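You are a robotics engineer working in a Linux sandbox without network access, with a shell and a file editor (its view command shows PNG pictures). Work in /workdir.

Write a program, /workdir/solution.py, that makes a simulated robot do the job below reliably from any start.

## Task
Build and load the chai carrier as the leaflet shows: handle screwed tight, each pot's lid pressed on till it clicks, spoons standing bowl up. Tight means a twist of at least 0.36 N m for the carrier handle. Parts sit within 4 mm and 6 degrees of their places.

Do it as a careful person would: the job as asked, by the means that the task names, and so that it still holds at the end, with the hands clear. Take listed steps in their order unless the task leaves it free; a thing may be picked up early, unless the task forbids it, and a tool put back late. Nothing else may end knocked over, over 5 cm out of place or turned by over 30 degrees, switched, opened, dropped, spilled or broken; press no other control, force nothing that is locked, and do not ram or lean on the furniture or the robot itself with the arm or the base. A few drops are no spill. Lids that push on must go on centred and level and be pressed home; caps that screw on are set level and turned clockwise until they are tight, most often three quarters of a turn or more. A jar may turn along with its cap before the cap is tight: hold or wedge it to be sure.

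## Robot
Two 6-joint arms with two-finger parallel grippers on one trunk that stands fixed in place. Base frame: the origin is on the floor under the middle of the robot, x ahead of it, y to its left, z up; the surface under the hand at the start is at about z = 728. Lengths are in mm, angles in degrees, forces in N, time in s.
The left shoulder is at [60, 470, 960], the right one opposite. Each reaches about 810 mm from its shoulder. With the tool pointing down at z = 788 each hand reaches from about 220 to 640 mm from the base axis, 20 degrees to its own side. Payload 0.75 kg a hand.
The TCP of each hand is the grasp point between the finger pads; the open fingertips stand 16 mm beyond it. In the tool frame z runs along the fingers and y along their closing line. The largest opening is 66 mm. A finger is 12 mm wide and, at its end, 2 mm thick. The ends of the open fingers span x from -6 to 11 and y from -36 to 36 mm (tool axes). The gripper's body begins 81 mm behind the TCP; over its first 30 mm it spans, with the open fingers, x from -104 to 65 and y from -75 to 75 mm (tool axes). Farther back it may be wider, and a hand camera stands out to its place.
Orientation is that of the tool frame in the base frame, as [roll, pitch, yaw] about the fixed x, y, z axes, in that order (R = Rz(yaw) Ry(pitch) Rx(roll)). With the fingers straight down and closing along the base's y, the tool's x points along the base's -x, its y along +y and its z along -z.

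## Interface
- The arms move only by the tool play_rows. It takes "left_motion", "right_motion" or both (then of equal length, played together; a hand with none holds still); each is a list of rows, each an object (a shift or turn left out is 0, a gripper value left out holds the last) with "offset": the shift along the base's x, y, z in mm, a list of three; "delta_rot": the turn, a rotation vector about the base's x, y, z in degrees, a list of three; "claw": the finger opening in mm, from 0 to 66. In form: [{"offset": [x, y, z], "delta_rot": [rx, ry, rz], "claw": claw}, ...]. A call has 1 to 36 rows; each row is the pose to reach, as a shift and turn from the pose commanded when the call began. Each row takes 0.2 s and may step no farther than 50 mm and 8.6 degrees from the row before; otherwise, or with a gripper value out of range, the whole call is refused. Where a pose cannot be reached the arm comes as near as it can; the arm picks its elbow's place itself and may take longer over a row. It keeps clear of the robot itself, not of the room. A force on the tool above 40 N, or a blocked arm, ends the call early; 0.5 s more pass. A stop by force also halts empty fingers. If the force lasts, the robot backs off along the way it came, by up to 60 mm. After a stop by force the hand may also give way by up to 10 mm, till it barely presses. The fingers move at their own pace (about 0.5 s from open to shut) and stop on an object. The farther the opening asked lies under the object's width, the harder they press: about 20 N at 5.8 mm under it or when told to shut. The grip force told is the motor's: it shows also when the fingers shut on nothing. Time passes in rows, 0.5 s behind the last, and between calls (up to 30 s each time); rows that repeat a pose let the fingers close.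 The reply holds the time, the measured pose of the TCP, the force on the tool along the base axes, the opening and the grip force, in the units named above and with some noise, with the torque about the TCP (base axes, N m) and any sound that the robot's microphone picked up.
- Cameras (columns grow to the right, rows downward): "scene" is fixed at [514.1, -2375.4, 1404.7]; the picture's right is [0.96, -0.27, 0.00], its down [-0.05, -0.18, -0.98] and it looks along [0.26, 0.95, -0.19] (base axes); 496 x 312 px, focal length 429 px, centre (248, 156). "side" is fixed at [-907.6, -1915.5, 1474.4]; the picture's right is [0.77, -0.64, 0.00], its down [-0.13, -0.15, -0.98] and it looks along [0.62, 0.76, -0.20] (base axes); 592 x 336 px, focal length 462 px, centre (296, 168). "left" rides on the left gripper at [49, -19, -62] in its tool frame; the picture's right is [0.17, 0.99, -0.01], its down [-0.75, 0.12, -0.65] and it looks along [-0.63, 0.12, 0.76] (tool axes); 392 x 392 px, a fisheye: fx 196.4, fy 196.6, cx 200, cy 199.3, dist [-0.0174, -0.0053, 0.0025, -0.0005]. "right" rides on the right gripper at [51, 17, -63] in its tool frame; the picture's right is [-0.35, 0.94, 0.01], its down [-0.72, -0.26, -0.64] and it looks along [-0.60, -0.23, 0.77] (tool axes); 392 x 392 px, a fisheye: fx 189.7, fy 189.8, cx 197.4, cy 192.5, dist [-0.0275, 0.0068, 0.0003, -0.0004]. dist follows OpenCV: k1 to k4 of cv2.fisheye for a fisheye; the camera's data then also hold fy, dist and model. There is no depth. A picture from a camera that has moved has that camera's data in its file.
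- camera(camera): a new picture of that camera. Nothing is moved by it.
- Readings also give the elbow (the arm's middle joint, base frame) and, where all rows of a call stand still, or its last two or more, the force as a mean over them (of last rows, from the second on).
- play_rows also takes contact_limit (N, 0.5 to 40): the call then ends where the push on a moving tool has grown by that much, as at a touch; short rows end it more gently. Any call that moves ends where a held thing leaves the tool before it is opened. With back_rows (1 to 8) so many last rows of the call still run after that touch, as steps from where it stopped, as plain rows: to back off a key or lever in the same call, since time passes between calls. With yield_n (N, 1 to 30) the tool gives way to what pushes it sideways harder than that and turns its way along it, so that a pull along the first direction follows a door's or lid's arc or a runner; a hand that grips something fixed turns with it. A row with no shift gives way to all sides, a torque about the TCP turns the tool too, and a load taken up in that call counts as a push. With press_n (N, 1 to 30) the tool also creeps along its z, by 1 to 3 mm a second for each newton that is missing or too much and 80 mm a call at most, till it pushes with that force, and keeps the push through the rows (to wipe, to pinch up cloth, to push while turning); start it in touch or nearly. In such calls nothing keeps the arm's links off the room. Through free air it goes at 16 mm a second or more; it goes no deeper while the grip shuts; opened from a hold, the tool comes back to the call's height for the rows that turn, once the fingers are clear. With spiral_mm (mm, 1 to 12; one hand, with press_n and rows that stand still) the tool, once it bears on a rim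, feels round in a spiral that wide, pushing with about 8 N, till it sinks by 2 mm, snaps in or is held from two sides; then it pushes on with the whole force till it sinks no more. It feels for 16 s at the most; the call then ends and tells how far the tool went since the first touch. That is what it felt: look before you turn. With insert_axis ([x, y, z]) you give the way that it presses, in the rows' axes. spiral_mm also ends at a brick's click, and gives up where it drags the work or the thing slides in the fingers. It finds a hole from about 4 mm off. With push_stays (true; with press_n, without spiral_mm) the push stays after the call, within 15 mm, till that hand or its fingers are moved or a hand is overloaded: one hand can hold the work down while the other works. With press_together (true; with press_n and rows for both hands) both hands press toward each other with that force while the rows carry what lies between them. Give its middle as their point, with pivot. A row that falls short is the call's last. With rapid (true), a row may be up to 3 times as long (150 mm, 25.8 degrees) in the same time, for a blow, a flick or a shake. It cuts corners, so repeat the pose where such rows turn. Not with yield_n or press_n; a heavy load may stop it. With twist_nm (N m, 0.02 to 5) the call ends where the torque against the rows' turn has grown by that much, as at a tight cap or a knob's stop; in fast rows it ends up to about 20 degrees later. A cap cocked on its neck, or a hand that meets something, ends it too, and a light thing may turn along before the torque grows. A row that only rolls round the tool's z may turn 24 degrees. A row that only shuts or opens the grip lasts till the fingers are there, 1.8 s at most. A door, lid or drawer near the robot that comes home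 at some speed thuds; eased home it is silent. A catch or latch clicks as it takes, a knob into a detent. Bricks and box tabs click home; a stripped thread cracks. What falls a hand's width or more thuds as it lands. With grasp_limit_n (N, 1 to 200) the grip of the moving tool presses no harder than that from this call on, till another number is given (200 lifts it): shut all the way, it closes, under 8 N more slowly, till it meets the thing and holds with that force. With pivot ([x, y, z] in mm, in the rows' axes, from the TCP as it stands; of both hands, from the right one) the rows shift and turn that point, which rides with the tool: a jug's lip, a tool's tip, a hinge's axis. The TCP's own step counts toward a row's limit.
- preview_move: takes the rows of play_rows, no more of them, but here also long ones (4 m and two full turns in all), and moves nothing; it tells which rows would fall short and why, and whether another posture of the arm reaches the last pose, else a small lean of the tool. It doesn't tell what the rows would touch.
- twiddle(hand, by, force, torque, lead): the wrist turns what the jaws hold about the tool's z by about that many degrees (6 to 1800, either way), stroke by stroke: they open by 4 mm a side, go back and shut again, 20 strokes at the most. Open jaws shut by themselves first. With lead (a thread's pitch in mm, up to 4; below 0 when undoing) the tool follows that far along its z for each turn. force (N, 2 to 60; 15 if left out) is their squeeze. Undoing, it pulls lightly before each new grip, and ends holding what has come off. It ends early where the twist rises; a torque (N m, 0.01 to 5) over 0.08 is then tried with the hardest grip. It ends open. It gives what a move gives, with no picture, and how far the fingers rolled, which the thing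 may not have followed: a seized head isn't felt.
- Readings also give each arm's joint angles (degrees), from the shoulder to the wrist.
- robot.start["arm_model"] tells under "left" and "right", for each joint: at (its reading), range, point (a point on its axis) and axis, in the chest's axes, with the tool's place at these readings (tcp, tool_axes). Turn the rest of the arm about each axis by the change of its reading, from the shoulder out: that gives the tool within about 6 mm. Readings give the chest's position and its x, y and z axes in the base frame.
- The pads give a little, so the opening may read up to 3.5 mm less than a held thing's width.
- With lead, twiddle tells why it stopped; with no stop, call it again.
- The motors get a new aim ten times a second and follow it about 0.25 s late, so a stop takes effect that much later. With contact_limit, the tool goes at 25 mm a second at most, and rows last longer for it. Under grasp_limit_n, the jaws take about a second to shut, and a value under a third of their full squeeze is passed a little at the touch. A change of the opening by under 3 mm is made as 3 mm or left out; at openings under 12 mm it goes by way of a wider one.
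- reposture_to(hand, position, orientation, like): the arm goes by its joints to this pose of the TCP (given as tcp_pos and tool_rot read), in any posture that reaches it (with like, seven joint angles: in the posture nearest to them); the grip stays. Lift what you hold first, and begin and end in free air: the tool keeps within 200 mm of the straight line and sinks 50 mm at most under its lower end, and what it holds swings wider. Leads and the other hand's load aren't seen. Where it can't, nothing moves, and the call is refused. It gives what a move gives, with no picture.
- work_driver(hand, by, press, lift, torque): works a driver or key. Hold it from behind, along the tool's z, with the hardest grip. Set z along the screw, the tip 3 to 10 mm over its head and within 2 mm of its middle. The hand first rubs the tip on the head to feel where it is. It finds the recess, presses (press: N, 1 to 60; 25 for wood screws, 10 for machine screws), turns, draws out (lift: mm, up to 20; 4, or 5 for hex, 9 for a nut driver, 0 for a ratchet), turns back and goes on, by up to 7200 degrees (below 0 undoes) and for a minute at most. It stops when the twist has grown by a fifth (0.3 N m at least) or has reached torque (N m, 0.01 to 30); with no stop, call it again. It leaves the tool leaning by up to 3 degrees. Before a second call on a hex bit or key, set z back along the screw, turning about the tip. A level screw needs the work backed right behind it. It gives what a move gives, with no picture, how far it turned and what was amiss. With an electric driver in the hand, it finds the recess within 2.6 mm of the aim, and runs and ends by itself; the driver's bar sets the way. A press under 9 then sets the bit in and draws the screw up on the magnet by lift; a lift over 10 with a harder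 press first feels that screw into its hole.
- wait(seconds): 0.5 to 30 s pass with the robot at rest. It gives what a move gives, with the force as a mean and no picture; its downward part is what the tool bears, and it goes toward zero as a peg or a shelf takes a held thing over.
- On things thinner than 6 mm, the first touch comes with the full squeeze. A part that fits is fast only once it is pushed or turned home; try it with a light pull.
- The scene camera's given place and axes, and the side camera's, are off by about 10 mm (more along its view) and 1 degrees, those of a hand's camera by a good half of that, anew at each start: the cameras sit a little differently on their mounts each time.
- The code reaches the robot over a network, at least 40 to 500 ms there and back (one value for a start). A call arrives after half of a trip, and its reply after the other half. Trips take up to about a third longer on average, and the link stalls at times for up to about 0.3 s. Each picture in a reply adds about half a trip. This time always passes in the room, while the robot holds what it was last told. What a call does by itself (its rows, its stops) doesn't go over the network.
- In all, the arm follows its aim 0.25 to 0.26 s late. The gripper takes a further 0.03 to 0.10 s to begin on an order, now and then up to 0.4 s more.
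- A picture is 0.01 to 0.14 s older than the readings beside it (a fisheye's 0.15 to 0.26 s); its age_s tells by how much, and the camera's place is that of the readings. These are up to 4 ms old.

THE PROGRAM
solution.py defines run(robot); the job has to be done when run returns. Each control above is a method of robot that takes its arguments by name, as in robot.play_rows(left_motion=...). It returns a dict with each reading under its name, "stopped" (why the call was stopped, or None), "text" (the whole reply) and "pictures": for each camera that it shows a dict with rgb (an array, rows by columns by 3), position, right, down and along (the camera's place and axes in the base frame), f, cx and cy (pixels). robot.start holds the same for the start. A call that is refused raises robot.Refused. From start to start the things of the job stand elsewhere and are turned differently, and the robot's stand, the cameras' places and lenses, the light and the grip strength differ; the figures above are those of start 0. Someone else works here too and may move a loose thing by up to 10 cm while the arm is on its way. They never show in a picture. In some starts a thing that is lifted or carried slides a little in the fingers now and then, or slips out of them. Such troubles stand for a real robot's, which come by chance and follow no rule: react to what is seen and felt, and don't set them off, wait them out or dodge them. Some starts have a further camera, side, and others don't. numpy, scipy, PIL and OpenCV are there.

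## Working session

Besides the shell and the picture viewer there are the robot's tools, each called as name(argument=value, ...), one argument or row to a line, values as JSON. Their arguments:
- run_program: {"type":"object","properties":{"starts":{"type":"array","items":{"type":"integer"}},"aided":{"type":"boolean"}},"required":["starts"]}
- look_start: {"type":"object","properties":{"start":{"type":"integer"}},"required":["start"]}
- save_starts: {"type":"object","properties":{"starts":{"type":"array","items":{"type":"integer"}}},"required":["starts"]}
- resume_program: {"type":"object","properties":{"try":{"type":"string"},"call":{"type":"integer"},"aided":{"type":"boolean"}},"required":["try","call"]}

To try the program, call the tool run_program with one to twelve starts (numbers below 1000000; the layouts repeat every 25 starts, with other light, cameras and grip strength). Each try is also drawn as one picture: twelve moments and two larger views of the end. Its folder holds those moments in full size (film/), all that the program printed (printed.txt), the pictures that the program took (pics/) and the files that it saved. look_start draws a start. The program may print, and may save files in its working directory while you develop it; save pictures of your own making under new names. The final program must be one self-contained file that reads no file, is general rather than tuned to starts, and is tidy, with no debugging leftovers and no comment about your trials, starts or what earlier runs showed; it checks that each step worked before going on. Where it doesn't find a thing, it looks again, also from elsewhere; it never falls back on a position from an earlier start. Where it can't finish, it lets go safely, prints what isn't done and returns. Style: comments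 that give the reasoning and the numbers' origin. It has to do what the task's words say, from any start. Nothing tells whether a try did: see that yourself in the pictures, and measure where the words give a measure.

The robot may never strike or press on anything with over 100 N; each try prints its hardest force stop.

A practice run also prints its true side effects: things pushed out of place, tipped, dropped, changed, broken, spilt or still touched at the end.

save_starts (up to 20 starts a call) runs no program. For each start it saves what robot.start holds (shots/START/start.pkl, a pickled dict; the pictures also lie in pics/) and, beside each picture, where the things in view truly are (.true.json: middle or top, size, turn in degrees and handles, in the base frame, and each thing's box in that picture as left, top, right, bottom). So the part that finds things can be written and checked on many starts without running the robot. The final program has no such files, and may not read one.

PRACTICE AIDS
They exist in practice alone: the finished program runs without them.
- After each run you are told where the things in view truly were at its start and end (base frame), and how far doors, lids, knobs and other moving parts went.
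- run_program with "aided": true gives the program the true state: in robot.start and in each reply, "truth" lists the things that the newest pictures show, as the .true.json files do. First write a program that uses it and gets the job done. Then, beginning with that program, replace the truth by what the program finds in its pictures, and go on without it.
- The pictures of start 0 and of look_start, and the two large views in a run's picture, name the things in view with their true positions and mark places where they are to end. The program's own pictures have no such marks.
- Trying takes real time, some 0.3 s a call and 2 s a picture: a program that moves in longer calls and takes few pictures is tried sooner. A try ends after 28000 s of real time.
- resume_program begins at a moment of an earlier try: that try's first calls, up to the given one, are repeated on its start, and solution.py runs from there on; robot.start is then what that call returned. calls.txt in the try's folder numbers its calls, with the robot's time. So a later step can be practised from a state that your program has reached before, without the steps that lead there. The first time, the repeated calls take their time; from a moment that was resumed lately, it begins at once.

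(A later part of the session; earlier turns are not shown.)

```bash
cd /workdir && cat src/70_skills.py
```

```text
# --------------------------------------------------------------------------------------
# Taking and placing.
# --------------------------------------------------------------------------------------
# Between flat pads a thing can slide down, or swing about the closing line. A swing that is
# tried may be off by half the step to the next; a spoon's thin tip needs the finest steps.
# Once a spoon has slid till its bowl's neck is between the pads, it also sways toward one of them.
SLIPS = box((0, 6, 13), (0, 7, -7, 15, -15, 24, -24), [0])  # slide, swing, sway
SPOON_SLIPS = np.vstack([box([0], np.arange(-21, 22, 1.5), [0]), box((4, 8, 12, 16), (0, 2, -2), [0]),
                         box([0], np.arange(-9, 10, 3), (2, -2, 4, -4, 6, -6))])
# How many more points of the outline a wrong lean may fit by chance: most for what is seen end on.
SLIP_TOLLS = {"sleeve": 16, "lid": 10, "spoon": 10}


def pose_in_fingers(room, view, thing, guess):
    """The best Fit of a held thing. One view tells a lean poorly, and things seldom slip; so
    a slip counts only if clearly more of the outline fits with it, and less of it misses."""
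    pads = view.tool @ shift([2.5, 0, 10 * (thing.kind not in ROUND)])
    slips, rarity, down, slack, reaches = SLIPS, (0.15, 0.15, 0), -Z, (4, 0.8, 4, 1.5, 5, 1.5), (6, 4, 3, 2, 2)
    if thing.kind == "handle":  # held at the very tips, it can slide only along its stem
        down, slack, reaches = -axis_of(guess)[2] * axis_of(guess), (1.5, 1, 1, 3, 8, 3), (10, 7, 5, 3, 2, 2)
        slips = np.vstack([slips, box((-3, -6), [0], [0])])  # upward too, once it has landed on the stud's tip
    if thing.kind == "spoon":  # only its tip tells a slip; from steep fingers, a slide looks like a slight swing
        slips, rarity = SPOON_SLIPS if view.sees(origin(guess)) else [], (1 if lean(view.tool) < 140 else 20, 0.15, 1.5)
        slack, reaches, view = (0.7, 0.7, 0.7, 0.7, 1, 10), (3, 2, 2), copy.copy(view)
        for hole in [*apply(room.one("block").pose, BLOCK_HOLES + 30 * Z), *apply(room.one("plate").pose, SPOON_HOLES)]:
            view.clear = view.clear & 1 - view.cover(ring(hole, 4.5, 8)[:, :3], 1)  # a hole looks like that tip

    def fitted(slide, swing, sway, slack, toll):
        start = shift(slide * down) @ pads @ turn(1, swing) @ turn(0, sway) @ inv(pads) @ guess
        fit = Fit(thing.shape.outline, start, [view], slack, reaches, about=pads)
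        score = (fit.share - 0.55) * fit.count  # a right pose has a share of 0.8, a wrong one 0.3
        if thing.kind == "spoon":  # its stem has to show up to the tip, and not beyond
            clearly = stands_out(view, apply(fit.pose, np.outer([3, 6, 9, 12, -7, -10, -13], Z)))[0]
            score += 30 * (clearly[:4].mean() - clearly[4:].min())
        return score - toll, fit

    fits = [fitted(0, 0, 0, (2, 0.8, 2, 0.1, 0.1, 0.1) if thing.kind in ROUND else slack, 0)]
    fits += [fitted(*slip, slack, SLIP_TOLLS.get(thing.kind, 4) + np.abs(slip) @ rarity) for slip in slips]
    return max(fits, key=lambda pair: pair[0])[1]


def check_hold(room, arm):
    """Look how the thing sits in the fingers, and give the picture."""
    view, thing = arm.look(), arm.held
    record('prior', view.index, thing.name, view.tool @ arm.in_hand)  #DEV
    fit = pose_in_fingers(room, view, thing, view.tool @ arm.in_hand)
    note('hold', thing.name, fit.share, fit.count, untwist(inv(view.tool) @ fit.pose @ inv(arm.in_hand)), arm.width)  #DEV
    if fit.share > 0.4 and thing.kind != "rest":  # that one may sag: the table will right it
        arm.in_hand = inv(view.tool) @ fit.pose
    thing.pose = view.tool @ arm.in_hand
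    record('hold', view.index, thing.name, thing.pose)  #DEV
    return view


def look_closely(room, arm, thing):
    """Make sure that a thing is where it is thought to be, and measure it anew."""
    views, slack, about = [arm.look()], None, None
    if thing.stands_in_hole:  # the block shows its place better than the thin spoon does
        block = room.one("block")
        found = refit(block, views, room.resting())
        if found.merit > 1:
            for standing in [spoon for spoon in room.loose("spoon") if spoon.stands_in_hole] + [block]:
                standing.pose = found.pose @ inv(block.pose) @ standing.pose
        slack, about = (0.3, 0.3, 0.3, 1.2, 1.2, 8), apply(thing.pose, 20 * Z)
    if thing.toppled and thing.kind in ROUND:  # seen end on, it hardly shows how it is turned
        slack = (8, 8, 1, 0.5, 0.5, 1.5)
    plain = Thing(thing.kind, thing.pose)  # of any colour, since it may be in the hand's shadow
    found = refit(plain, views, room.resting(thing), slack, about)
    if found.merit < 1.4 and not thing.stands_in_hole:
        found = refit_widely(plain, views, room.resting(thing))
    note('seen', thing.name, found.merit, untwist(shift(-thing.middle) @ found.pose @ inv(thing.pose) @ shift(thing.middle)))  #DEV
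    record('seen', views[0].index, thing.name, found.pose)  #DEV
    if found.merit < 1:
        raise Trouble(f"the {thing.name} is not where it should be")
    thing.pose = found.pose


def get_ready(room, plan):
    room.in_work = plan.thing
    if plan.cost == np.inf:
        room.reserve = max(room.reserve - 1.75, -1)  # next time, less room will do
        raise Trouble(f"no hand can get at the {plan.thing.name}")
    if not plan.arm.partner.held:
        room.park(plan.arm.partner)
    plan.arm.grip(plan.opening)


def reach_for(arm, thing, goal):
    """The last stretch of the open fingers' way to a grip."""
    arm.settle(goal @ shift(-36 * Z), within=1.5)
    arm.move(goal, step=8)
    arm.settle(goal, within=1.2, tries=2)
    note('at', untwist(inv(goal) @ arm.pose))  #DEV
    if norm(origin(arm.pose) - origin(goal)) > 7:
        raise Trouble(f"the fingers met something on their way to the {thing.name}")


def grasp(room, plan):
    """Go to a thing, look once more, and close the fingers on it."""
    get_ready(room, plan)
    thing, arm, grip = plan.thing, plan.arm, plan.grip
    note('PLAN', thing.name, arm.side, plan.final, plan.cost, 180 - lean(thing.pose @ grip), 180 - lean(plan.target @ grip), origin(grip), origin(plan.target))  #DEV
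    room.travel(arm, arm.solve(thing.pose @ grip @ shift(-BACK * Z))[0])
    look_closely(room, arm, thing)
    if not arm.solve(thing.pose @ grip, WRIST_REACH + 4)[1]:
        room.failed.append(thing.pose @ grip)
        raise OutOfReach(f"the {thing.name} is just out of the {arm.side} arm's reach")
    reach_for(arm, thing, thing.pose @ grip)
    # Tips that snap shut just short of a glass's middle shoot it away; so they feel for its 56 mm first.
    if plan.by_tips and arm.grip(49, grasp_limit_n=6) < 52:
        raise Trouble("the fingers' tips slide off the glass")
    if plan.by_tips: note('gentle', *feel(arm))  #DEV
    width = arm.grip(0, grasp_limit_n=12 if plan.by_tips else 200)
    note('width', width, untwist(inv(thing.pose @ grip) @ arm.pose))  #DEV
    if arm.reply["stopped"] or not max(plan.width - 5.5, 1.5) < width < plan.width + 5:  # a stop halts them anywhere
        raise Trouble(f"the fingers closed to {width} mm on the {thing.name}")
    arm.held, arm.held_width, arm.in_hand = thing, width, inv(arm.pose) @ thing.pose
    arm.taken_from, arm.taken_at = thing.pose, arm.pose
    arm.in_hand[1, 3] = inv(plan.grip)[1, 3]  # the fingers have centred it


def pushing(arm, force):
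    """The change of the motors' aims that makes the hand push with a force."""
    slope = slopes_of(lambda q: origin(arm.true_pose(q)), arm.q)[1]
    return np.degrees(np.degrees(force @ slope) / 1000 / JOINT_STIFFNESS)


def hangs_lower(arm, by):
    arm.in_hand = inv(arm.pose) @ shift(-by * Z) @ arm.pose @ arm.in_hand


def enter(arm, rim):
    """Lower what is held through the pose at which it meets the rim of its seat; tells whether
    it went in. Where it lands on the rim, feel round in widening circles with a light push."""
    if arm.held.kind == "spoon":
        return enter_tip(arm, rim)
    radii = (1.2, 2.2, 3.2) if arm.held.kind == "lid" else (1.0, 1.8, 2.6, 3.5, 4.5)
    arm.settle(shift(3.5 * Z) @ rim, within=0.6)
    note('over', origin(arm.pose) - origin(rim))  #DEV
    arm.move(shift(-6.5 * Z) @ rim, step=2.5)
    for radius in (*radii, None):
        off = origin(arm.pose) - origin(rim)
        note('enter', radius, off, *feel(arm)[:1])  #DEV
        if off[2] < -3.8 or radius is None:
            break
        spots = np.vstack([radius * heading(np.arange(0, 361, 40) + 100 * radius), 0 * Z])
        arm.follow(arm.solve(shift(spots + off[2] * Z) @ rim)[0], effort=pushing(arm, -4 * Z))
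    if off[2] > 0:  # it met the rim that much too early
        hangs_lower(arm, off[2] + 1)
    return off[2] < -3.8


def enter_tip(arm, rim):
    """A spoon cannot feel round: its tip would stick, and it would swing in the fingers. It goes in
    freely, with the force reading 6 N at most, or not at all; then its landing tells where the tip is."""
    def height():
        return (origin(arm.pose) - origin(rim))[2]

    lowest = np.inf
    for _ in range(2):
        arm.settle(shift(3.5 * Z) @ rim, within=0.6, tries=1)
        lowest = min(lowest, height())
    note('near', lowest, origin(arm.pose) - origin(rim), *feel(arm)[:1])  #DEV
    if lowest < 6.5:  # else it has landed already
        arm.settle(shift(3.5 * Z) @ rim, within=0.6, tries=3)
        for depth, step, least_push in ((6.5, 2.5, -np.inf), (16.5, 5, 7)):
            arm.move(shift(-depth * Z) @ rim, step=step)
            note('enter', depth, origin(arm.pose) - origin(rim), *feel(arm)[:1])  #DEV
            push = arm.reply[arm.side + "_wrist_force"][2]
            if height() > 2.7 - depth and push > least_push:
                break
            if push >= 12:  # the hand got down only since the spoon gave way in the fingers
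                return False
        else:
            return True
    if height() > 0:
        hangs_lower(arm, height() + 1)
    else:  # a tip that lands late is nearer along the camera's line of sight
        sight = unit(origin(arm.mount) - origin(arm.in_hand))
        arm.in_hand = shift(-(height() + 0.2) * sight / max(arm.pose[2, :3] @ sight, 0.5)) @ arm.in_hand
    return False


def lower(arm, goal, beyond=3.0):
    """Go down till what is held rests, a little at a time so that nothing is forced. Gives
    how far above the goal the hand has stopped."""
    height = (origin(arm.pose) - origin(goal))[2]
    for aim in np.linspace(height, -beyond, int(abs(height) / 15) + 2)[1:]:
        arm.move(shift(aim * Z) @ goal, step=5)
        height = (origin(arm.pose) - origin(goal))[2]
        if height > aim + 6:
            break
    return height


def centre(arm, goal):
    """A glass or pot has up to 3 mm of play in its hole. Where the hand has strayed in setting
    it down, ease it up and set it down again, aiming off by as much."""
    aim = 0 * Z
    for _ in range(4):
        off = origin(arm.pose) - origin(goal)
        if norm(off[:2]) < 1:
            break
        aim = aim - 0.7 * off * [1, 1, 0]
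        arm.move(shift(aim + (off[2] + 4) * Z) @ goal)
        arm.move(shift(aim + min(off[2] - 1.5, -1) * Z) @ goal, step=3)


# A spoon is let go once its tip is 5 mm into the socket, since the hand has no room lower down.
SPOON_SEAT, SPOON_SLIDE = 6.0, 8.0
THREAD_START = PLATE_SEAT + 5  # the handle drops this far onto the stud before it has to be turned
# How far above its seat a part meets the rim of the hole, the stud, or the pot.
ENTRY = {"glass": PLATE_SEAT - TRAY_FLOOR, "pot": PLATE_SEAT - TRAY_FLOOR,
         "spoon": PLATE_SEAT - SPOON_SEAT - SPOON_SLIDE,
         "sleeve": STUD_TOP - TRAY_FLOOR, "handle": STUD_TOP - THREAD_START, "lid": 8}


def best_place(room, arm, targets, obstacles=None):
    """Which of the targets suits the way that the thing is held."""
    hold = copy.copy(GRIPS[arm.held.kind])
    hold.poses, hold.widths = inv(arm.in_hand)[None], np.array([arm.width])
    hold.openings = np.minimum(hold.widths + 12, WIDE_OPEN)
    costs = rate(room, arm, arm.held, hold, targets, room.obstacles() if obstacles is None else obstacles)[:, 0]
    if costs.min(initial=np.inf) == np.inf:
        raise Trouble(f"the {arm.held.name} cannot be placed as it is held")
    return targets[costs.argmin()]


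def skirt_bar(room, arm, over):
    """Where the handle's bar points at a spoon's hole, it leaves the bowl only 6 mm. The spoon
    is then brought to the outside first, so that it does not catch on the bar in passing."""
    gap = clearance(over[None], arm.held.shape.pieces, room.one("handle").spheres())
    if apart(arm.pose @ arm.in_hand, over) > 60 and gap < 12:
        outward = heading(bearing(origin(over) - room.one("base").middle))
        q, ok = arm.solve(shift(16 * outward) @ over @ inv(arm.in_hand))
        if ok and room.route(arm, q) is not None:
            note('SKIRT')  #DEV
            room.travel(arm, q)


def hover(room, arm, seats):
    """Bring what is held over its seat, and look at both till nothing is left to correct.
    Gives the seat, turned as suits the hand."""
    base, kind, seen = room.one("base"), arm.held.kind, False
    above = (ENTRY[kind] + (30 if kind == "spoon" else 14)) * Z  # its tip has to show clear of the hole
    aside = 0 * Z
    for _ in range(5):
        seat = inv(base.pose) @ best_place(room, arm, base.pose @ seats)
        seats = seats[axis_of(seats, 0) @ axis_of(seat, 0) > 0.8]
        over = base.pose @ shift(aside + above) @ seat
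        if kind == "spoon":
            skirt_bar(room, arm, over)
        room.travel(arm, arm.solve(over @ inv(arm.in_hand))[0])
        view = check_hold(room, arm)
        seen |= locate_carrier(room, [view], origin(seat) + ENTRY[kind] * Z)
        record('carrier', view.index, room.top_of_carrier().name, room.top_of_carrier().pose)  #DEV
        left = untwist(inv(base.pose @ shift(above) @ seat) @ arm.held.pose)
        if seen and norm(left[:3]) < 8 and norm(left[3:]) < 5:
            return seat
        if aside.any() and not seen:
            raise Trouble("the carrier is not where it was")
        aside = 35 * Z * (not seen)  # from higher up it hides less of the carrier
    raise Trouble(f"the {arm.held.name} does not keep still in the fingers")


def release(arm, wider=12):
    """Open a little and draw the fingers back, as far as the arm can."""
    if arm.held:
        arm.let_go()
    arm.grip(arm.width + wider)
    for back in (BACK, BACK * 0.7, BACK * 0.4):
        path = arm.straight(arm.pose @ shift(-back * Z), step=10)
        if path:
            arm.follow(path)
            break


def pick(room, plan):
    grasp(room, plan)
    plan.arm.move(shift(STROKE[plan.thing.kind] * Z) @ plan.arm.pose, step=10)
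    check_hold(room, plan.arm)


# Where the hand aims at each try at a hole: twice where it is seen, then round about that.
# A spoon's tip has under 1 mm of play and cannot feel round, so it gets a finer pattern.
ROUND_ABOUT = np.array([0, 120, 240, 60, 180, 300])
AIMS = [0 * Z, 0 * Z, *(2.0 * heading(ROUND_ABOUT))]
SPOON_AIMS = [0 * Z] * 3 + [*(1.2 * heading(ROUND_ABOUT)), *(2.3 * heading(ROUND_ABOUT + 30))]


def put_down(room, arm, target):
    """Set what is held on the table, or a spoon back into its block."""
    thing = arm.held
    depth = 30 * (thing.kind == "spoon" and lean(target) < 20)
    for aim in SPOON_AIMS if depth else AIMS[:1]:
        room.travel(arm, arm.solve(shift((depth + 20) * Z) @ target @ inv(arm.in_hand))[0])
        check_hold(room, arm)
        goal = shift(aim) @ target @ inv(arm.in_hand)
        entered = not depth or enter(arm, shift(depth * Z) @ goal)
        down = entered and lower(arm, goal) < (12 if thing.kind == "rest" else 7)
        note('put', origin(arm.pose) - origin(goal))  #DEV
        if down:
            release(arm)
            thing.pose = target
            return look_closely(room, arm, thing)
        arm.move(shift(20 * Z) @ arm.pose, step=10)
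    raise Trouble(f"something is in the way of the {thing.name}")


def aside_plan(room, thing, taken):
    """A plan that sets a round part down anywhere clear of the taken spheres."""
    plan = Plan(room, thing, (free_spots(room, thing, taken)[:, None] @ ANY_TURN[::2]).reshape(-1, 4, 4))
    plan.final = False
    return plan


def make_room(room, thing, targets):
    """A plan that moves the loose part which keeps the hands from a thing, or None."""
    def plan_if(other, elsewhere):
        here, other.pose = other.pose, elsewhere
        plan, other.pose = Plan(room, thing, targets, relay=True), here
        return plan

    others = [other for other in room.things if other.kind in ROUND and other.seat is None and other is not thing]
    for other in sorted(others, key=lambda other: norm(other.middle - thing.middle))[:4]:
        freed = plan_if(other, shift(-1000 * Z))  # as if it were gone
        if freed.cost == np.inf:
            continue
        # It goes neither into that hand's way again, nor into the way that the carrier will slide.
        taken = [rod(apply(pose, thing.shape.middle), apply(pose @ freed.grip, -HAND * Z), 80, 20)
                 for pose in (thing.pose, freed.target)]
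        taken += [rod(room.centre, origin(room.one("base").pose), 180, 20), room.obstacles()]
        for _ in range(4):
            plan = aside_plan(room, other, np.vstack(taken))
            if plan.cost == np.inf:
                break
            if plan_if(other, plan.target).cost < np.inf:
                return plan
            taken.append(spheres([origin(plan.target)], 50))


def draw_near(room, glass):
    """A plan that brings a glass in from the limit of the reach, just far enough for a proper grip."""
    arm = room.nearest_arm(glass.middle)
    far, way = combos((50, 90, 130), (0, 20, -20, 40, -40))
    spots = shift(-far[:, None] * heading(arm.outward(glass.middle) + way)) @ glass.pose
    spots = spots[clearance(spots, glass.shape.pieces, room.obstacles([glass])) > 10][:4]
    plan = Plan(room, glass, (spots[:, None] @ ANY_TURN).reshape(-1, 4, 4), [arm], grips=TIP_GRIPS)
    plan.final = False
    return plan


def fetch(room, thing, seats):
    """Take a part in a grip that suits one of the seats; if need be, by way of other spots, or
    after moving another. Gives the arm that holds it."""
    for _ in range(6):
        targets = room.one("base").pose @ seats
        plan = Plan(room, thing, targets, relay=True)
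        if plan.cost == np.inf:
            plan = make_room(room, thing, targets) or plan
        if not plan.can_take and thing.kind == "glass" and not thing.toppled:
            if rake_in(room, thing):
                continue
            plan = draw_near(room, thing)
        with contextlib.suppress(OutOfReach):  # then plan anew, from what that hand has seen
            if plan.final:
                pick(room, plan)
                return plan.arm
            if plan.thing.stands_in_hole:
                spin = inv(thing.pose) @ plan.target
                grasp(room, plan)
                plan.arm.move(thing.pose @ spin @ inv(plan.arm.in_hand))
                release(plan.arm)
            else:
                pick(room, plan)
                put_down(room, plan.arm, plan.target)
    raise Trouble(f"no grip on the {thing.name} leads to its place")


def choose(room, name, targets):
    """Of like parts that suit the targets about equally, one from the right: the glasses'
    holes that are left for later are hard to reach from there. What cannot be got at waits
    till its neighbours are gone."""
    loose = room.loose(name)
    if not loose:
        raise Trouble(f"no loose {name} is to be seen")
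    if len(loose) == 1:
        return loose[0]
    plans = [Plan(room, thing, targets) for thing in loose]
    return min(plans, key=lambda plan: (not plan.can_take, min(plan.cost, 9) + plan.thing.middle[1] / 200)).thing


def seated_at(room, name, spot):
    return [thing for thing in room.all(name) if thing.seat is not None and norm(origin(thing.seat) - spot) < 10]


def on_stud(room, arm):
    """Whether the held handle has gone down over the stud. That takes a look: the hand sinks as
    far where the socket goes beside the stud, or where the handle slides up between the pads."""
    seen = locate_carrier(room, [check_hold(room, arm)], STUD_TOP * Z)
    off = apply(inv(room.one("base").pose), origin(arm.held.pose)) - THREAD_START * Z
    note('ON STUD', seen, off)  #DEV
    return seen and norm(off[:2]) < 6 and off[2] < ENTRY["handle"] / 2


def insert(room, name, spot):
    """Fetch a part and lower it into its seat at a spot of the carrier."""
    if seated_at(room, name, spot):
        return
    slide = SPOON_SLIDE * Z * (name == "spoon")
    seats = shift(spot + slide) @ ANY_TURN
    thing = choose(room, name, room.one("base").pose @ seats)
    arm = fetch(room, thing, seats)
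    for aim in SPOON_AIMS if name == "spoon" else AIMS:
        seat = hover(room, arm, seats)
        goal = shift(aim) @ room.one("base").pose @ seat @ inv(arm.in_hand)
        rim = shift(ENTRY[thing.kind] * Z) @ goal
        arm.heard = ""
        home = enter(arm, rim)
        if home and thing.kind == "lid":
            press_on(arm)
        elif home:
            beyond = 0.5 if thing.kind == "spoon" else 3
            home = lower(arm, goal, beyond) < max(4, 0.2 * ENTRY[thing.kind])
        if home and thing.kind == "handle":
            home = on_stud(room, arm)
        if home and thing.kind in ("glass", "pot", "lid"):
            centre(arm, goal)
        note('down', home, origin(arm.pose) - origin(goal), rel(thing.kind, spot))  #DEV
        if home:
            thing.seat = shift(-slide) @ seat
            release(arm)
            return inspect(room, thing, [arm.look()])
        arm.move(shift(14 * Z) @ rim, step=8)
    raise Trouble(f"the {thing.name} does not go into its place")


def press_on(arm):
    """Press a lid ever harder till it snaps home, which takes 25 N at most."""
    def snapped():
        return "snap" in arm.heard or "click" in arm.heard

    start = arm.pose
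    for force in range(6, 43, 4):  # the joints' friction takes up part of it
        note('press', force, origin(arm.pose) - origin(start), *feel(arm)[:2])  #DEV
        if snapped() or arm.reply[arm.side + "_wrist_force"][2] > 33:  # the robot stops at 40
            break
        arm.follow([arm.q], effort=pushing(arm, -force * Z))
    arm.guess_command()  # ease off outright: a hard push may have reset the command unannounced
    arm.fix_command()
    note('eased', origin(arm.pose) - origin(start), *feel(arm)[:2])  #DEV
    if not snapped():
        arm.move(shift(25 * Z) @ start, step=8)
        raise Trouble(f"the {arm.held.name} does not click home")


def spoon_shows(room, spoon, views):
    """How clearly a spoon is seen to stand in its hole: about 1.2 if it does, 0.4 if not."""
    foot = origin(spoon.pose)
    return spoon_at(foot, views, room.resting(spoon)).merit * np.max(stems(views, patch(foot, 3), room.table))


def inspect(room, thing, views):
    """Make sure that a part which was felt to go home also sits in its seat, within the
    task's 4 mm and 6 degrees. One that is seen out of it, or is not seen from elsewhere
    either, counts as loose again."""
    locate_carrier(room, views, origin(thing.seat))
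    thing.pose = room.one("base").pose @ thing.seat
    seated = refit(thing, views, room.resting(), (0.5, 0.5, 0.5, 0.3, 0.3, 10), reaches=(3, 2))
    found = refit(thing, views, room.resting(), (5, 5, 5, 4, 4, 10))
    note('INSPECT', thing.name, seated.merit, found.merit, found.in_view, found.middle - thing.middle, lean(found.pose), rel(thing.kind, origin(thing.seat)))  #DEV
    record('seen', views[0].index, thing.name, found.pose)  #DEV
    differs = norm(found.middle - thing.middle) > 4 or lean(found.pose) > 6
    astray = differs and found.merit > max(1.4, 2 * seated.merit)
    if thing.kind == "spoon":  # it topples unless it is in its hole, so it only has to show
        note('spoon shows', spoon_shows(room, thing, views))  #DEV
        astray = (spoon_shows(room, thing, views) < 0.55
                  and spoon_shows(room, thing, look_round(room, thing.middle)) < 0.6)
    elif thing.kind != "lid" and max(found.merit, seated.merit) < 1.1:  # a lid's click is proof enough
        astray = refit_widely(thing, look_round(room, thing.middle), room.resting()).merit < 1
    if astray:
        thing.pose, thing.seat = found.pose, None
        raise Trouble(f"the {thing.name} does not sit in its place")
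```

```bash
cd /workdir && sed -n 1,300p src/80_job.py
```

```text
# --------------------------------------------------------------------------------------
# The job.
# --------------------------------------------------------------------------------------
CARRIER_BODY = box((-165, 165), (-77, 77), (0, PLATE_SEAT))


def sink_plate(room, arm, target):
    """Lower the plate over the stud and then the pins; tells whether it got there. Where it
    lands on them it is stirred, aimed 5 mm deeper, which makes some 2 N. A harder push tips it
    in the fingers while the hand sinks on, so only the camera can tell how far it has got."""
    plate = arm.held
    for height in (60, 36, 36, 36):
        room.travel(arm, arm.solve(shift(height * Z) @ target @ inv(arm.in_hand))[0])
        check_hold(room, arm)
        if height < 40 and lean(plate.pose) < 3:
            break
    hand = inv(level(plate.pose, origin(plate.pose)[2])) @ arm.pose  # a slight sag is left as it is
    arm.settle(shift(32 * Z) @ target @ hand, within=0.6)
    circles = [shift(radius * heading(np.arange(0, 361, 40))) for radius in (1, 1.6, 2.2, 3)]
    turns = [turn(2, angle * np.array([0.5, 1, 0, -0.5, -1])) for angle in (0.6, 1.2, 2)]
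    for top, stirs in ((STUD_TOP, circles), (PIN_TOP, turns)):
        landed = top + 3 - PLATE_SEAT  # the plate is 3 mm thick
        goal = shift((landed - 5) * Z) @ target
        for stir in (*stirs, None):
            arm.move(shift(-1.5 * Z) @ goal @ hand, step=2.5)
            check_hold(room, arm)
            note('SINK', landed, (origin(arm.pose) - origin(target @ hand)), untwist(inv(target) @ plate.pose), rel('ring plate'))  #DEV
            if (origin(plate.pose) - origin(target))[2] < landed - 2:
                break
            if stir is None or lean(plate.pose) > 10:
                arm.move(shift(36 * Z) @ target @ hand, step=5)
                return False
            arm.follow(arm.solve(goal @ stir @ hand)[0])
    arm.move(target @ hand, step=2.5)
    return True


def lift_plate(room, plan, sagging):
    """Lift the plate till its lowest edge is clear of the rest. One that is to sag is held
    lightly meanwhile, so that it does so now, with that edge on the rest, and not on the way."""
    arm, plate, squeeze = plan.arm, plan.thing, 20
    grasp(room, plan)
    for _ in range(12):
        tilt = 180 - lean(arm.in_hand) if sagging else np.inf  # each lift adds 12 degrees at most
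        if apply(plate.pose, plate.shape.corners)[:, 2].min() < room.table + PLATE_REST + 8:
            arm.move(shift(25 * Z) @ arm.pose, step=5, grasp_limit_n=squeeze if tilt < 27 else 20 if tilt < 34 else 200)
        elif tilt < 34 and squeeze > (6 if tilt < 20 else 8):
            squeeze = max(squeeze - 4, 6)
            arm.grip(0, grasp_limit_n=squeeze)
        else:
            break
        check_hold(room, arm)
    arm.grip(0, grasp_limit_n=200)


def fit_plate(room):
    """The held plate hides the base, so the empty hand goes there first to measure it. From
    then on the other hand's camera tells by how much the base has moved."""
    base, plate = room.one("base"), room.one("plate")
    seats = shift(PLATE_SEAT * Z) @ HALF_TURN
    sagging = min(arm.strength() for arm in room.arms) < FIRM_GRIP
    plan = Plan(room, plate, base.pose @ seats, grips=SAGGING_GRIPS if sagging else None)
    arm, views = plan.arm, []
    find_carrier(room, arm.partner)
    watched = base.pose
    get_ready(room, plan)
    for rise in (85, 35):
        room.travel(arm, room.raised(arm, arm.solve(plan.target @ plan.end_grip)[0], rise)[-1])
        views.append(arm.look())
    if not locate_carrier(room, views, STUD_TOP * Z):
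        raise Trouble("the base is not where it was")
    correction = base.pose @ inv(watched)
    note('correction', sagging, untwist(inv(watched) @ base.pose))  #DEV
    lift_plate(room, plan, sagging)
    aside = arm.q
    for aim in AIMS:
        room.travel(arm, aside)
        move_carrier(room, inv(correction) @ base.pose)
        find_carrier(room, arm.partner)
        room.park(arm.partner)
        note('watched', untwist(inv(watched) @ base.pose), tsay('base'))  #DEV
        move_carrier(room, correction @ (base.pose if apart(base.pose, watched) > 1.5 else watched))
        target = best_place(room, arm, base.pose @ seats)
        if sink_plate(room, arm, shift(aim) @ target):
            break
    else:
        raise Trouble("the plate does not go over the stud and the pins")
    release(arm)
    found = refit(Thing("plate", target), [arm.look()], slack=(6, 6, 6, 4, 4, 4), reaches=(10, 8, 6, 4, 3, 2))
    plate.pose, off = found.pose, untwist(inv(target) @ found.pose)
    note('INSPECT plate', found.merit, off, rel('ring plate'))  #DEV
    if found.merit < 1 or abs(off[2]) > 4.5 or norm(off[3:5]) > 2.5:  # on one pin it would lean by 3 degrees
        raise Trouble("the plate does not lie flat on the sleeve")
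    plate.seat = inv(base.pose) @ target
    move_carrier(room, level(plate.pose @ inv(plate.seat), origin(base.pose)[2]))


def straight_way(start, goal, step):
    return np.array([between(start, goal, part) for part in np.linspace(0, 1, int(apart(start, goal) / step) + 2)])


def tow_way(room, goal):
    """Poses by which the carrier slides to about the goal, keeping as far as it can from
    what stands beside its way. Found stage by stage on a lattice."""
    line = straight_way(room.one("base").pose, goal, 8)
    side, yaw = combos(np.arange(-60, 61, 4), np.arange(-22.5, 23, 1.5))
    poses = line[:, None] @ shift(np.outer(side, X)) @ turn(2, yaw)
    others = room.obstacles(room.carrier() + room.all("rest"))
    gaps = np.array([clearance(row, [CARRIER_BODY], others) for row in poses])
    costs = np.exp(-gaps / 4) + 0.01 * ((side / 30)**2 + (yaw / 10)**2)

    def excess(arm, points, reach):
        return np.maximum(norm((points - origin(arm.shoulder))[..., :2]) - reach, 0)

    # In the end, one hand has to stand upright over the stud, and one that reaches the spoons
    # has to get round behind the handle. The reaches follow from the arm's links.
    ends, spoons = poses[-1], room.one("block").middle
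    costs[-1] = 4 * costs[-1] + 0.1 * np.min([excess(arm, origin(ends), 555) for arm in room.arms], 0) + 0.02 * np.min(
        [excess(arm, spoons, 740) + excess(arm, origin(ends @ shift([-150 * arm.sign, 58, 0])), 530)
         for arm in room.arms], 0)
    steps = cdist(*[np.c_[side / 4, yaw / 1.5]] * 2)
    steps = np.where(steps < 1.5, 0.004 * steps, np.inf)
    total, came = np.where((side == 0) & (yaw == 0), 0, np.inf), []
    for cost in costs[1:]:
        came.append((total + steps).argmin(1))
        total = (total + steps).min(1) + cost
    way = [total.argmin()]
    for before in came[::-1]:
        way.insert(0, before[way[0]])
    note('tow gap', gaps[np.arange(len(way)), way].min())  #DEV
    return poses[np.arange(len(way)), way]


def slide_carrier(room, arm, way, hand):
    """Take the hand along with the carrier, keeping its pose in the carrier's axes."""
    q, ok = arm.solve(way @ hand)
    if not ok.all():
        raise Trouble("the carrier's way is out of reach")
    arm.follow(q[1:])
    arm.follow([2 * q[-1] - arm.q])  # the soft arm lags under the drag: go on by as much
    note('towed', untwist(inv(arm.true_pose(q[-1])) @ arm.pose), tsay('base'), tsay('handle'))  #DEV
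    arm.follow([arm.q])
    move_carrier(room, level(arm.pose @ inv(hand), room.table))


def rest_spots(room, stations, spots=None):
    """Where the plate's rest may go, on the given spots or anywhere free, and what will be in
    the way when it is taken from there: the carrier at the stations, with its handle and with
    the glasses, or with the pots too if the glasses are in by now."""
    rest, filled = room.one("rest"), BIG_HOLES[:6 if room.loose("glass") else 8]
    load = np.vstack([SHAPES["base"].spheres, SHAPES["plate"].spheres + [0, 0, PLATE_SEAT, 0],
                      rod(40 * Z, 150 * Z, 6, 10), spheres(ring(172 * Z, 32, 16)[:, :3], 10)]
                     + [rod(hole + 30 * Z, hole + 80 * Z, 33, 15) for hole in filled])
    later = np.vstack([room.obstacles(room.carrier() + [rest])]
                      + [spheres(apply(pose, load[:, :3]), load[:, 3]) for pose in stations])
    if spots is None:
        spots = (free_spots(room, rest, later, 4)[:, None] @ HALF_TURN).reshape(-1, 4, 4)
    return spots, later


def move_rest(room, stations, spots=None, limit=None):
    """Put the rest elsewhere; with a limit, only if that can be done at a lower cost."""
    spots, later = rest_spots(room, stations, spots)
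    plan = Plan(room, room.one("rest"), spots, later=later)
    if limit is None or plan.cost < limit:
        pick(room, plan)
        put_down(room, plan.arm, plan.target)


def lay_rest_aside(room, arm, fallback):
    spots, later = rest_spots(room, [room.one("base").pose])
    put_down(room, arm, best_place(room, arm, np.vstack([spots, [fallback]]), later))


def rake_plan(room, glass, pull):
    """A plan that sets the rest down round a glass, 12 mm clear of its rim, with room to be pulled."""
    rest, arm = room.one("rest"), room.nearest_arm(glass.middle)
    way, side, end = combos(np.arange(-60, 61, 10), (46, -46), (0, 180))
    axes = shift([*glass.middle[:2], room.table]) @ turn(2, arm.outward(glass.middle) + way)
    stages = [axes @ shift(step - 42 * X - np.outer(side, Y)) @ turn(2, end)
              for step in (0 * Z, 100 * Z, -pull / 2 * X, -pull * X)]
    gaps = np.min([clearance(stage, rest.shape.pieces, room.obstacles([rest, glass])) for stage in stages], 0)
    return Plan(room, rest, stages[0][gaps > 5], relay=True)


def rake_in(room, glass):
    """Draw in a glass that is beyond the fingers' reach, with an end bar of the plate's rest set
    down behind its foot: pulled so low down, it slides and does not tip. Tells whether it could."""
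    if apart(glass.pose, room.nearest_arm(glass.middle).shoulder) < 720:  # then it is hemmed in, not too far
        return False
    for pull in (90, 70, 50):
        plan = rake_plan(room, glass, pull)
        if plan.cost < np.inf:
            break
    else:
        return False
    arm, before = plan.arm, glass.middle
    inward = -np.sign(apply(inv(plan.target), glass.middle)[0]) * axis_of(plan.target, 0)
    pick(room, plan)
    if not plan.final:  # the rest first has to lie otherwise
        put_down(room, arm, plan.target)
        return True
    goal = plan.target @ inv(arm.in_hand)
    room.travel(arm, arm.solve(shift(100 * Z) @ goal)[0])
    room.in_work = glass
    look_closely(room, arm, glass)
    goal = shift((glass.middle - before) * [1, 1, 0]) @ goal
    arm.settle(shift(95 * Z) @ goal, within=1.5)
    if lower(arm, goal, 0) > 10:
        raise Trouble("the rest does not get down behind the glass")
    for step in (pull * inward, (pull - 18) * inward, (pull - 18) * inward + 100 * Z):
        arm.move(shift(step + 2 * Z) @ goal, step=6)
        note('RAKE', origin(arm.pose) - origin(goal) - step, tsay('glass')[-1:], *feel(arm))  #DEV
    glass.pose = shift((pull - 18) * inward) @ glass.pose  # the bar met its foot after 18 mm
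    lay_rest_aside(room, arm, arm.taken_from)
    return True


def rests_in_way(room, way):
    return [rest for rest in room.all("rest") if clearance(way, [CARRIER_BODY], rest.spheres()).min() < 0]


def tow_plan(room, arm, way):
    plate = room.one("plate")
    others = room.obstacles(room.carrier() + rests_in_way(room, way))
    return Plan(room, plate, way[-1:] @ plate.seat, [arm], others, grips=WEB_GRIPS)


def stud_in_reach(room):
    """Whether an upright hand can come down on the handle's bar."""
    above = frame(apply(room.one("base").pose, (THREAD_START + BAR_HEIGHT + BACK) * Z), -Z, X)
    return any(backward(arm.shoulder, above)[1] < WRIST_REACH for arm in room.arms)


def has_arrived(room, goal):
    """The carrier swivels in the fingers and may stay behind, which matters at the reach's limit."""
    return apart(room.one("base").pose, goal) < (25 if stud_in_reach(room) else 6)


def tow(room, arm, way):
    """Pull the carrier along by its plate. Should the fingers lose it, they take it anew,
    since half way the carrier leaves no spot for the rest in the other hand."""
    goal = way[-1]
    for _ in range(3):
        try:
            grasp(room, tow_plan(room, arm, way))
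            slide_carrier(room, arm, way, inv(way[0]) @ arm.pose)
        except Trouble as trouble:
            print(f"While pulling the carrier: {trouble}.")
            room.failed.append(arm.pose)
        release(arm, 20)
        if not locate_carrier(room, [arm.look()]):
            find_carrier(room, arm)
        if has_arrived(room, goal):
            break
        way = tow_way(room, goal)
    if apart(room.one("base").pose, goal) > 25:
        raise Trouble("the carrier does not come along")
    room.park(arm)


def bring_near(room):
    """The base stands too far off for an upright hand, so it takes the place of the rest: one
    hand holds the rest up while the other pulls the carrier by its plate."""
    if "rest" not in room.homes:
        room.wanted["rest"] = 1
        take_stock(room, [view for arm in room.arms for view in room.look_at(arm, room.centre)],
                   patch(room.centre, 200))
        room.homes["rest"] = level(room.one("rest").pose, room.table)
    if len(room.arms) == 1:  # then it stands right before that arm
        return
    near, far = room.homes["rest"], room.homes["base"]
    # Nearer than x = 358, a hand would not fit between the carrier and the robot's deck. Beyond
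    # 405 an upright hand is stretched; there the table goes on for 120 mm before the rest's middle.
    onward = max(np.clip(origin(near)[0], 358, 405) - origin(near)[0], -30)
    goal = between(near, far, onward / (origin(far) - origin(near))[0])
    rest, way = room.one("rest"), tow_way(room, goal)
    if has_arrived(room, way[-1]):
        return
    pulls = {arm: tow_plan(room, arm, way).cost for arm in room.arms}
    spots, later = rest_spots(room, way[-1:])
    lift = min((Plan(room, rest, spots, [arm], later) for arm in room.arms),
               key=lambda plan: plan.cost + pulls[plan.arm.partner])
    cost = lift.cost + pulls[lift.arm.partner]
    if cost > 7 and rests_in_way(room, way):  # one of the hands is hard put to it: is there room beside the way?
        move_rest(room, way[::-4], limit=cost - min(pulls.values()))
    if not rests_in_way(room, way):
        return tow(room, min(pulls, key=pulls.get), way)
    pick(room, lift)
    room.park(lift.arm)
    tow(room, lift.arm.partner, way)
    lay_rest_aside(room, lift.arm, lift.target)


def pushing_hands(plate, best):
    """Poses of the shut fingers in touch with the plate's near edge: at the best spot along
    it, or else at those where the load leaves most room."""
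    hands = Grips(*[([x, -84, -11], np.arange(20, 161, 10), TILTS[1:9], 16, 0, 0, abs(x - best) / 15)
                    for x in (best, 0, -85, 85)])
    for _ in range(4):
```

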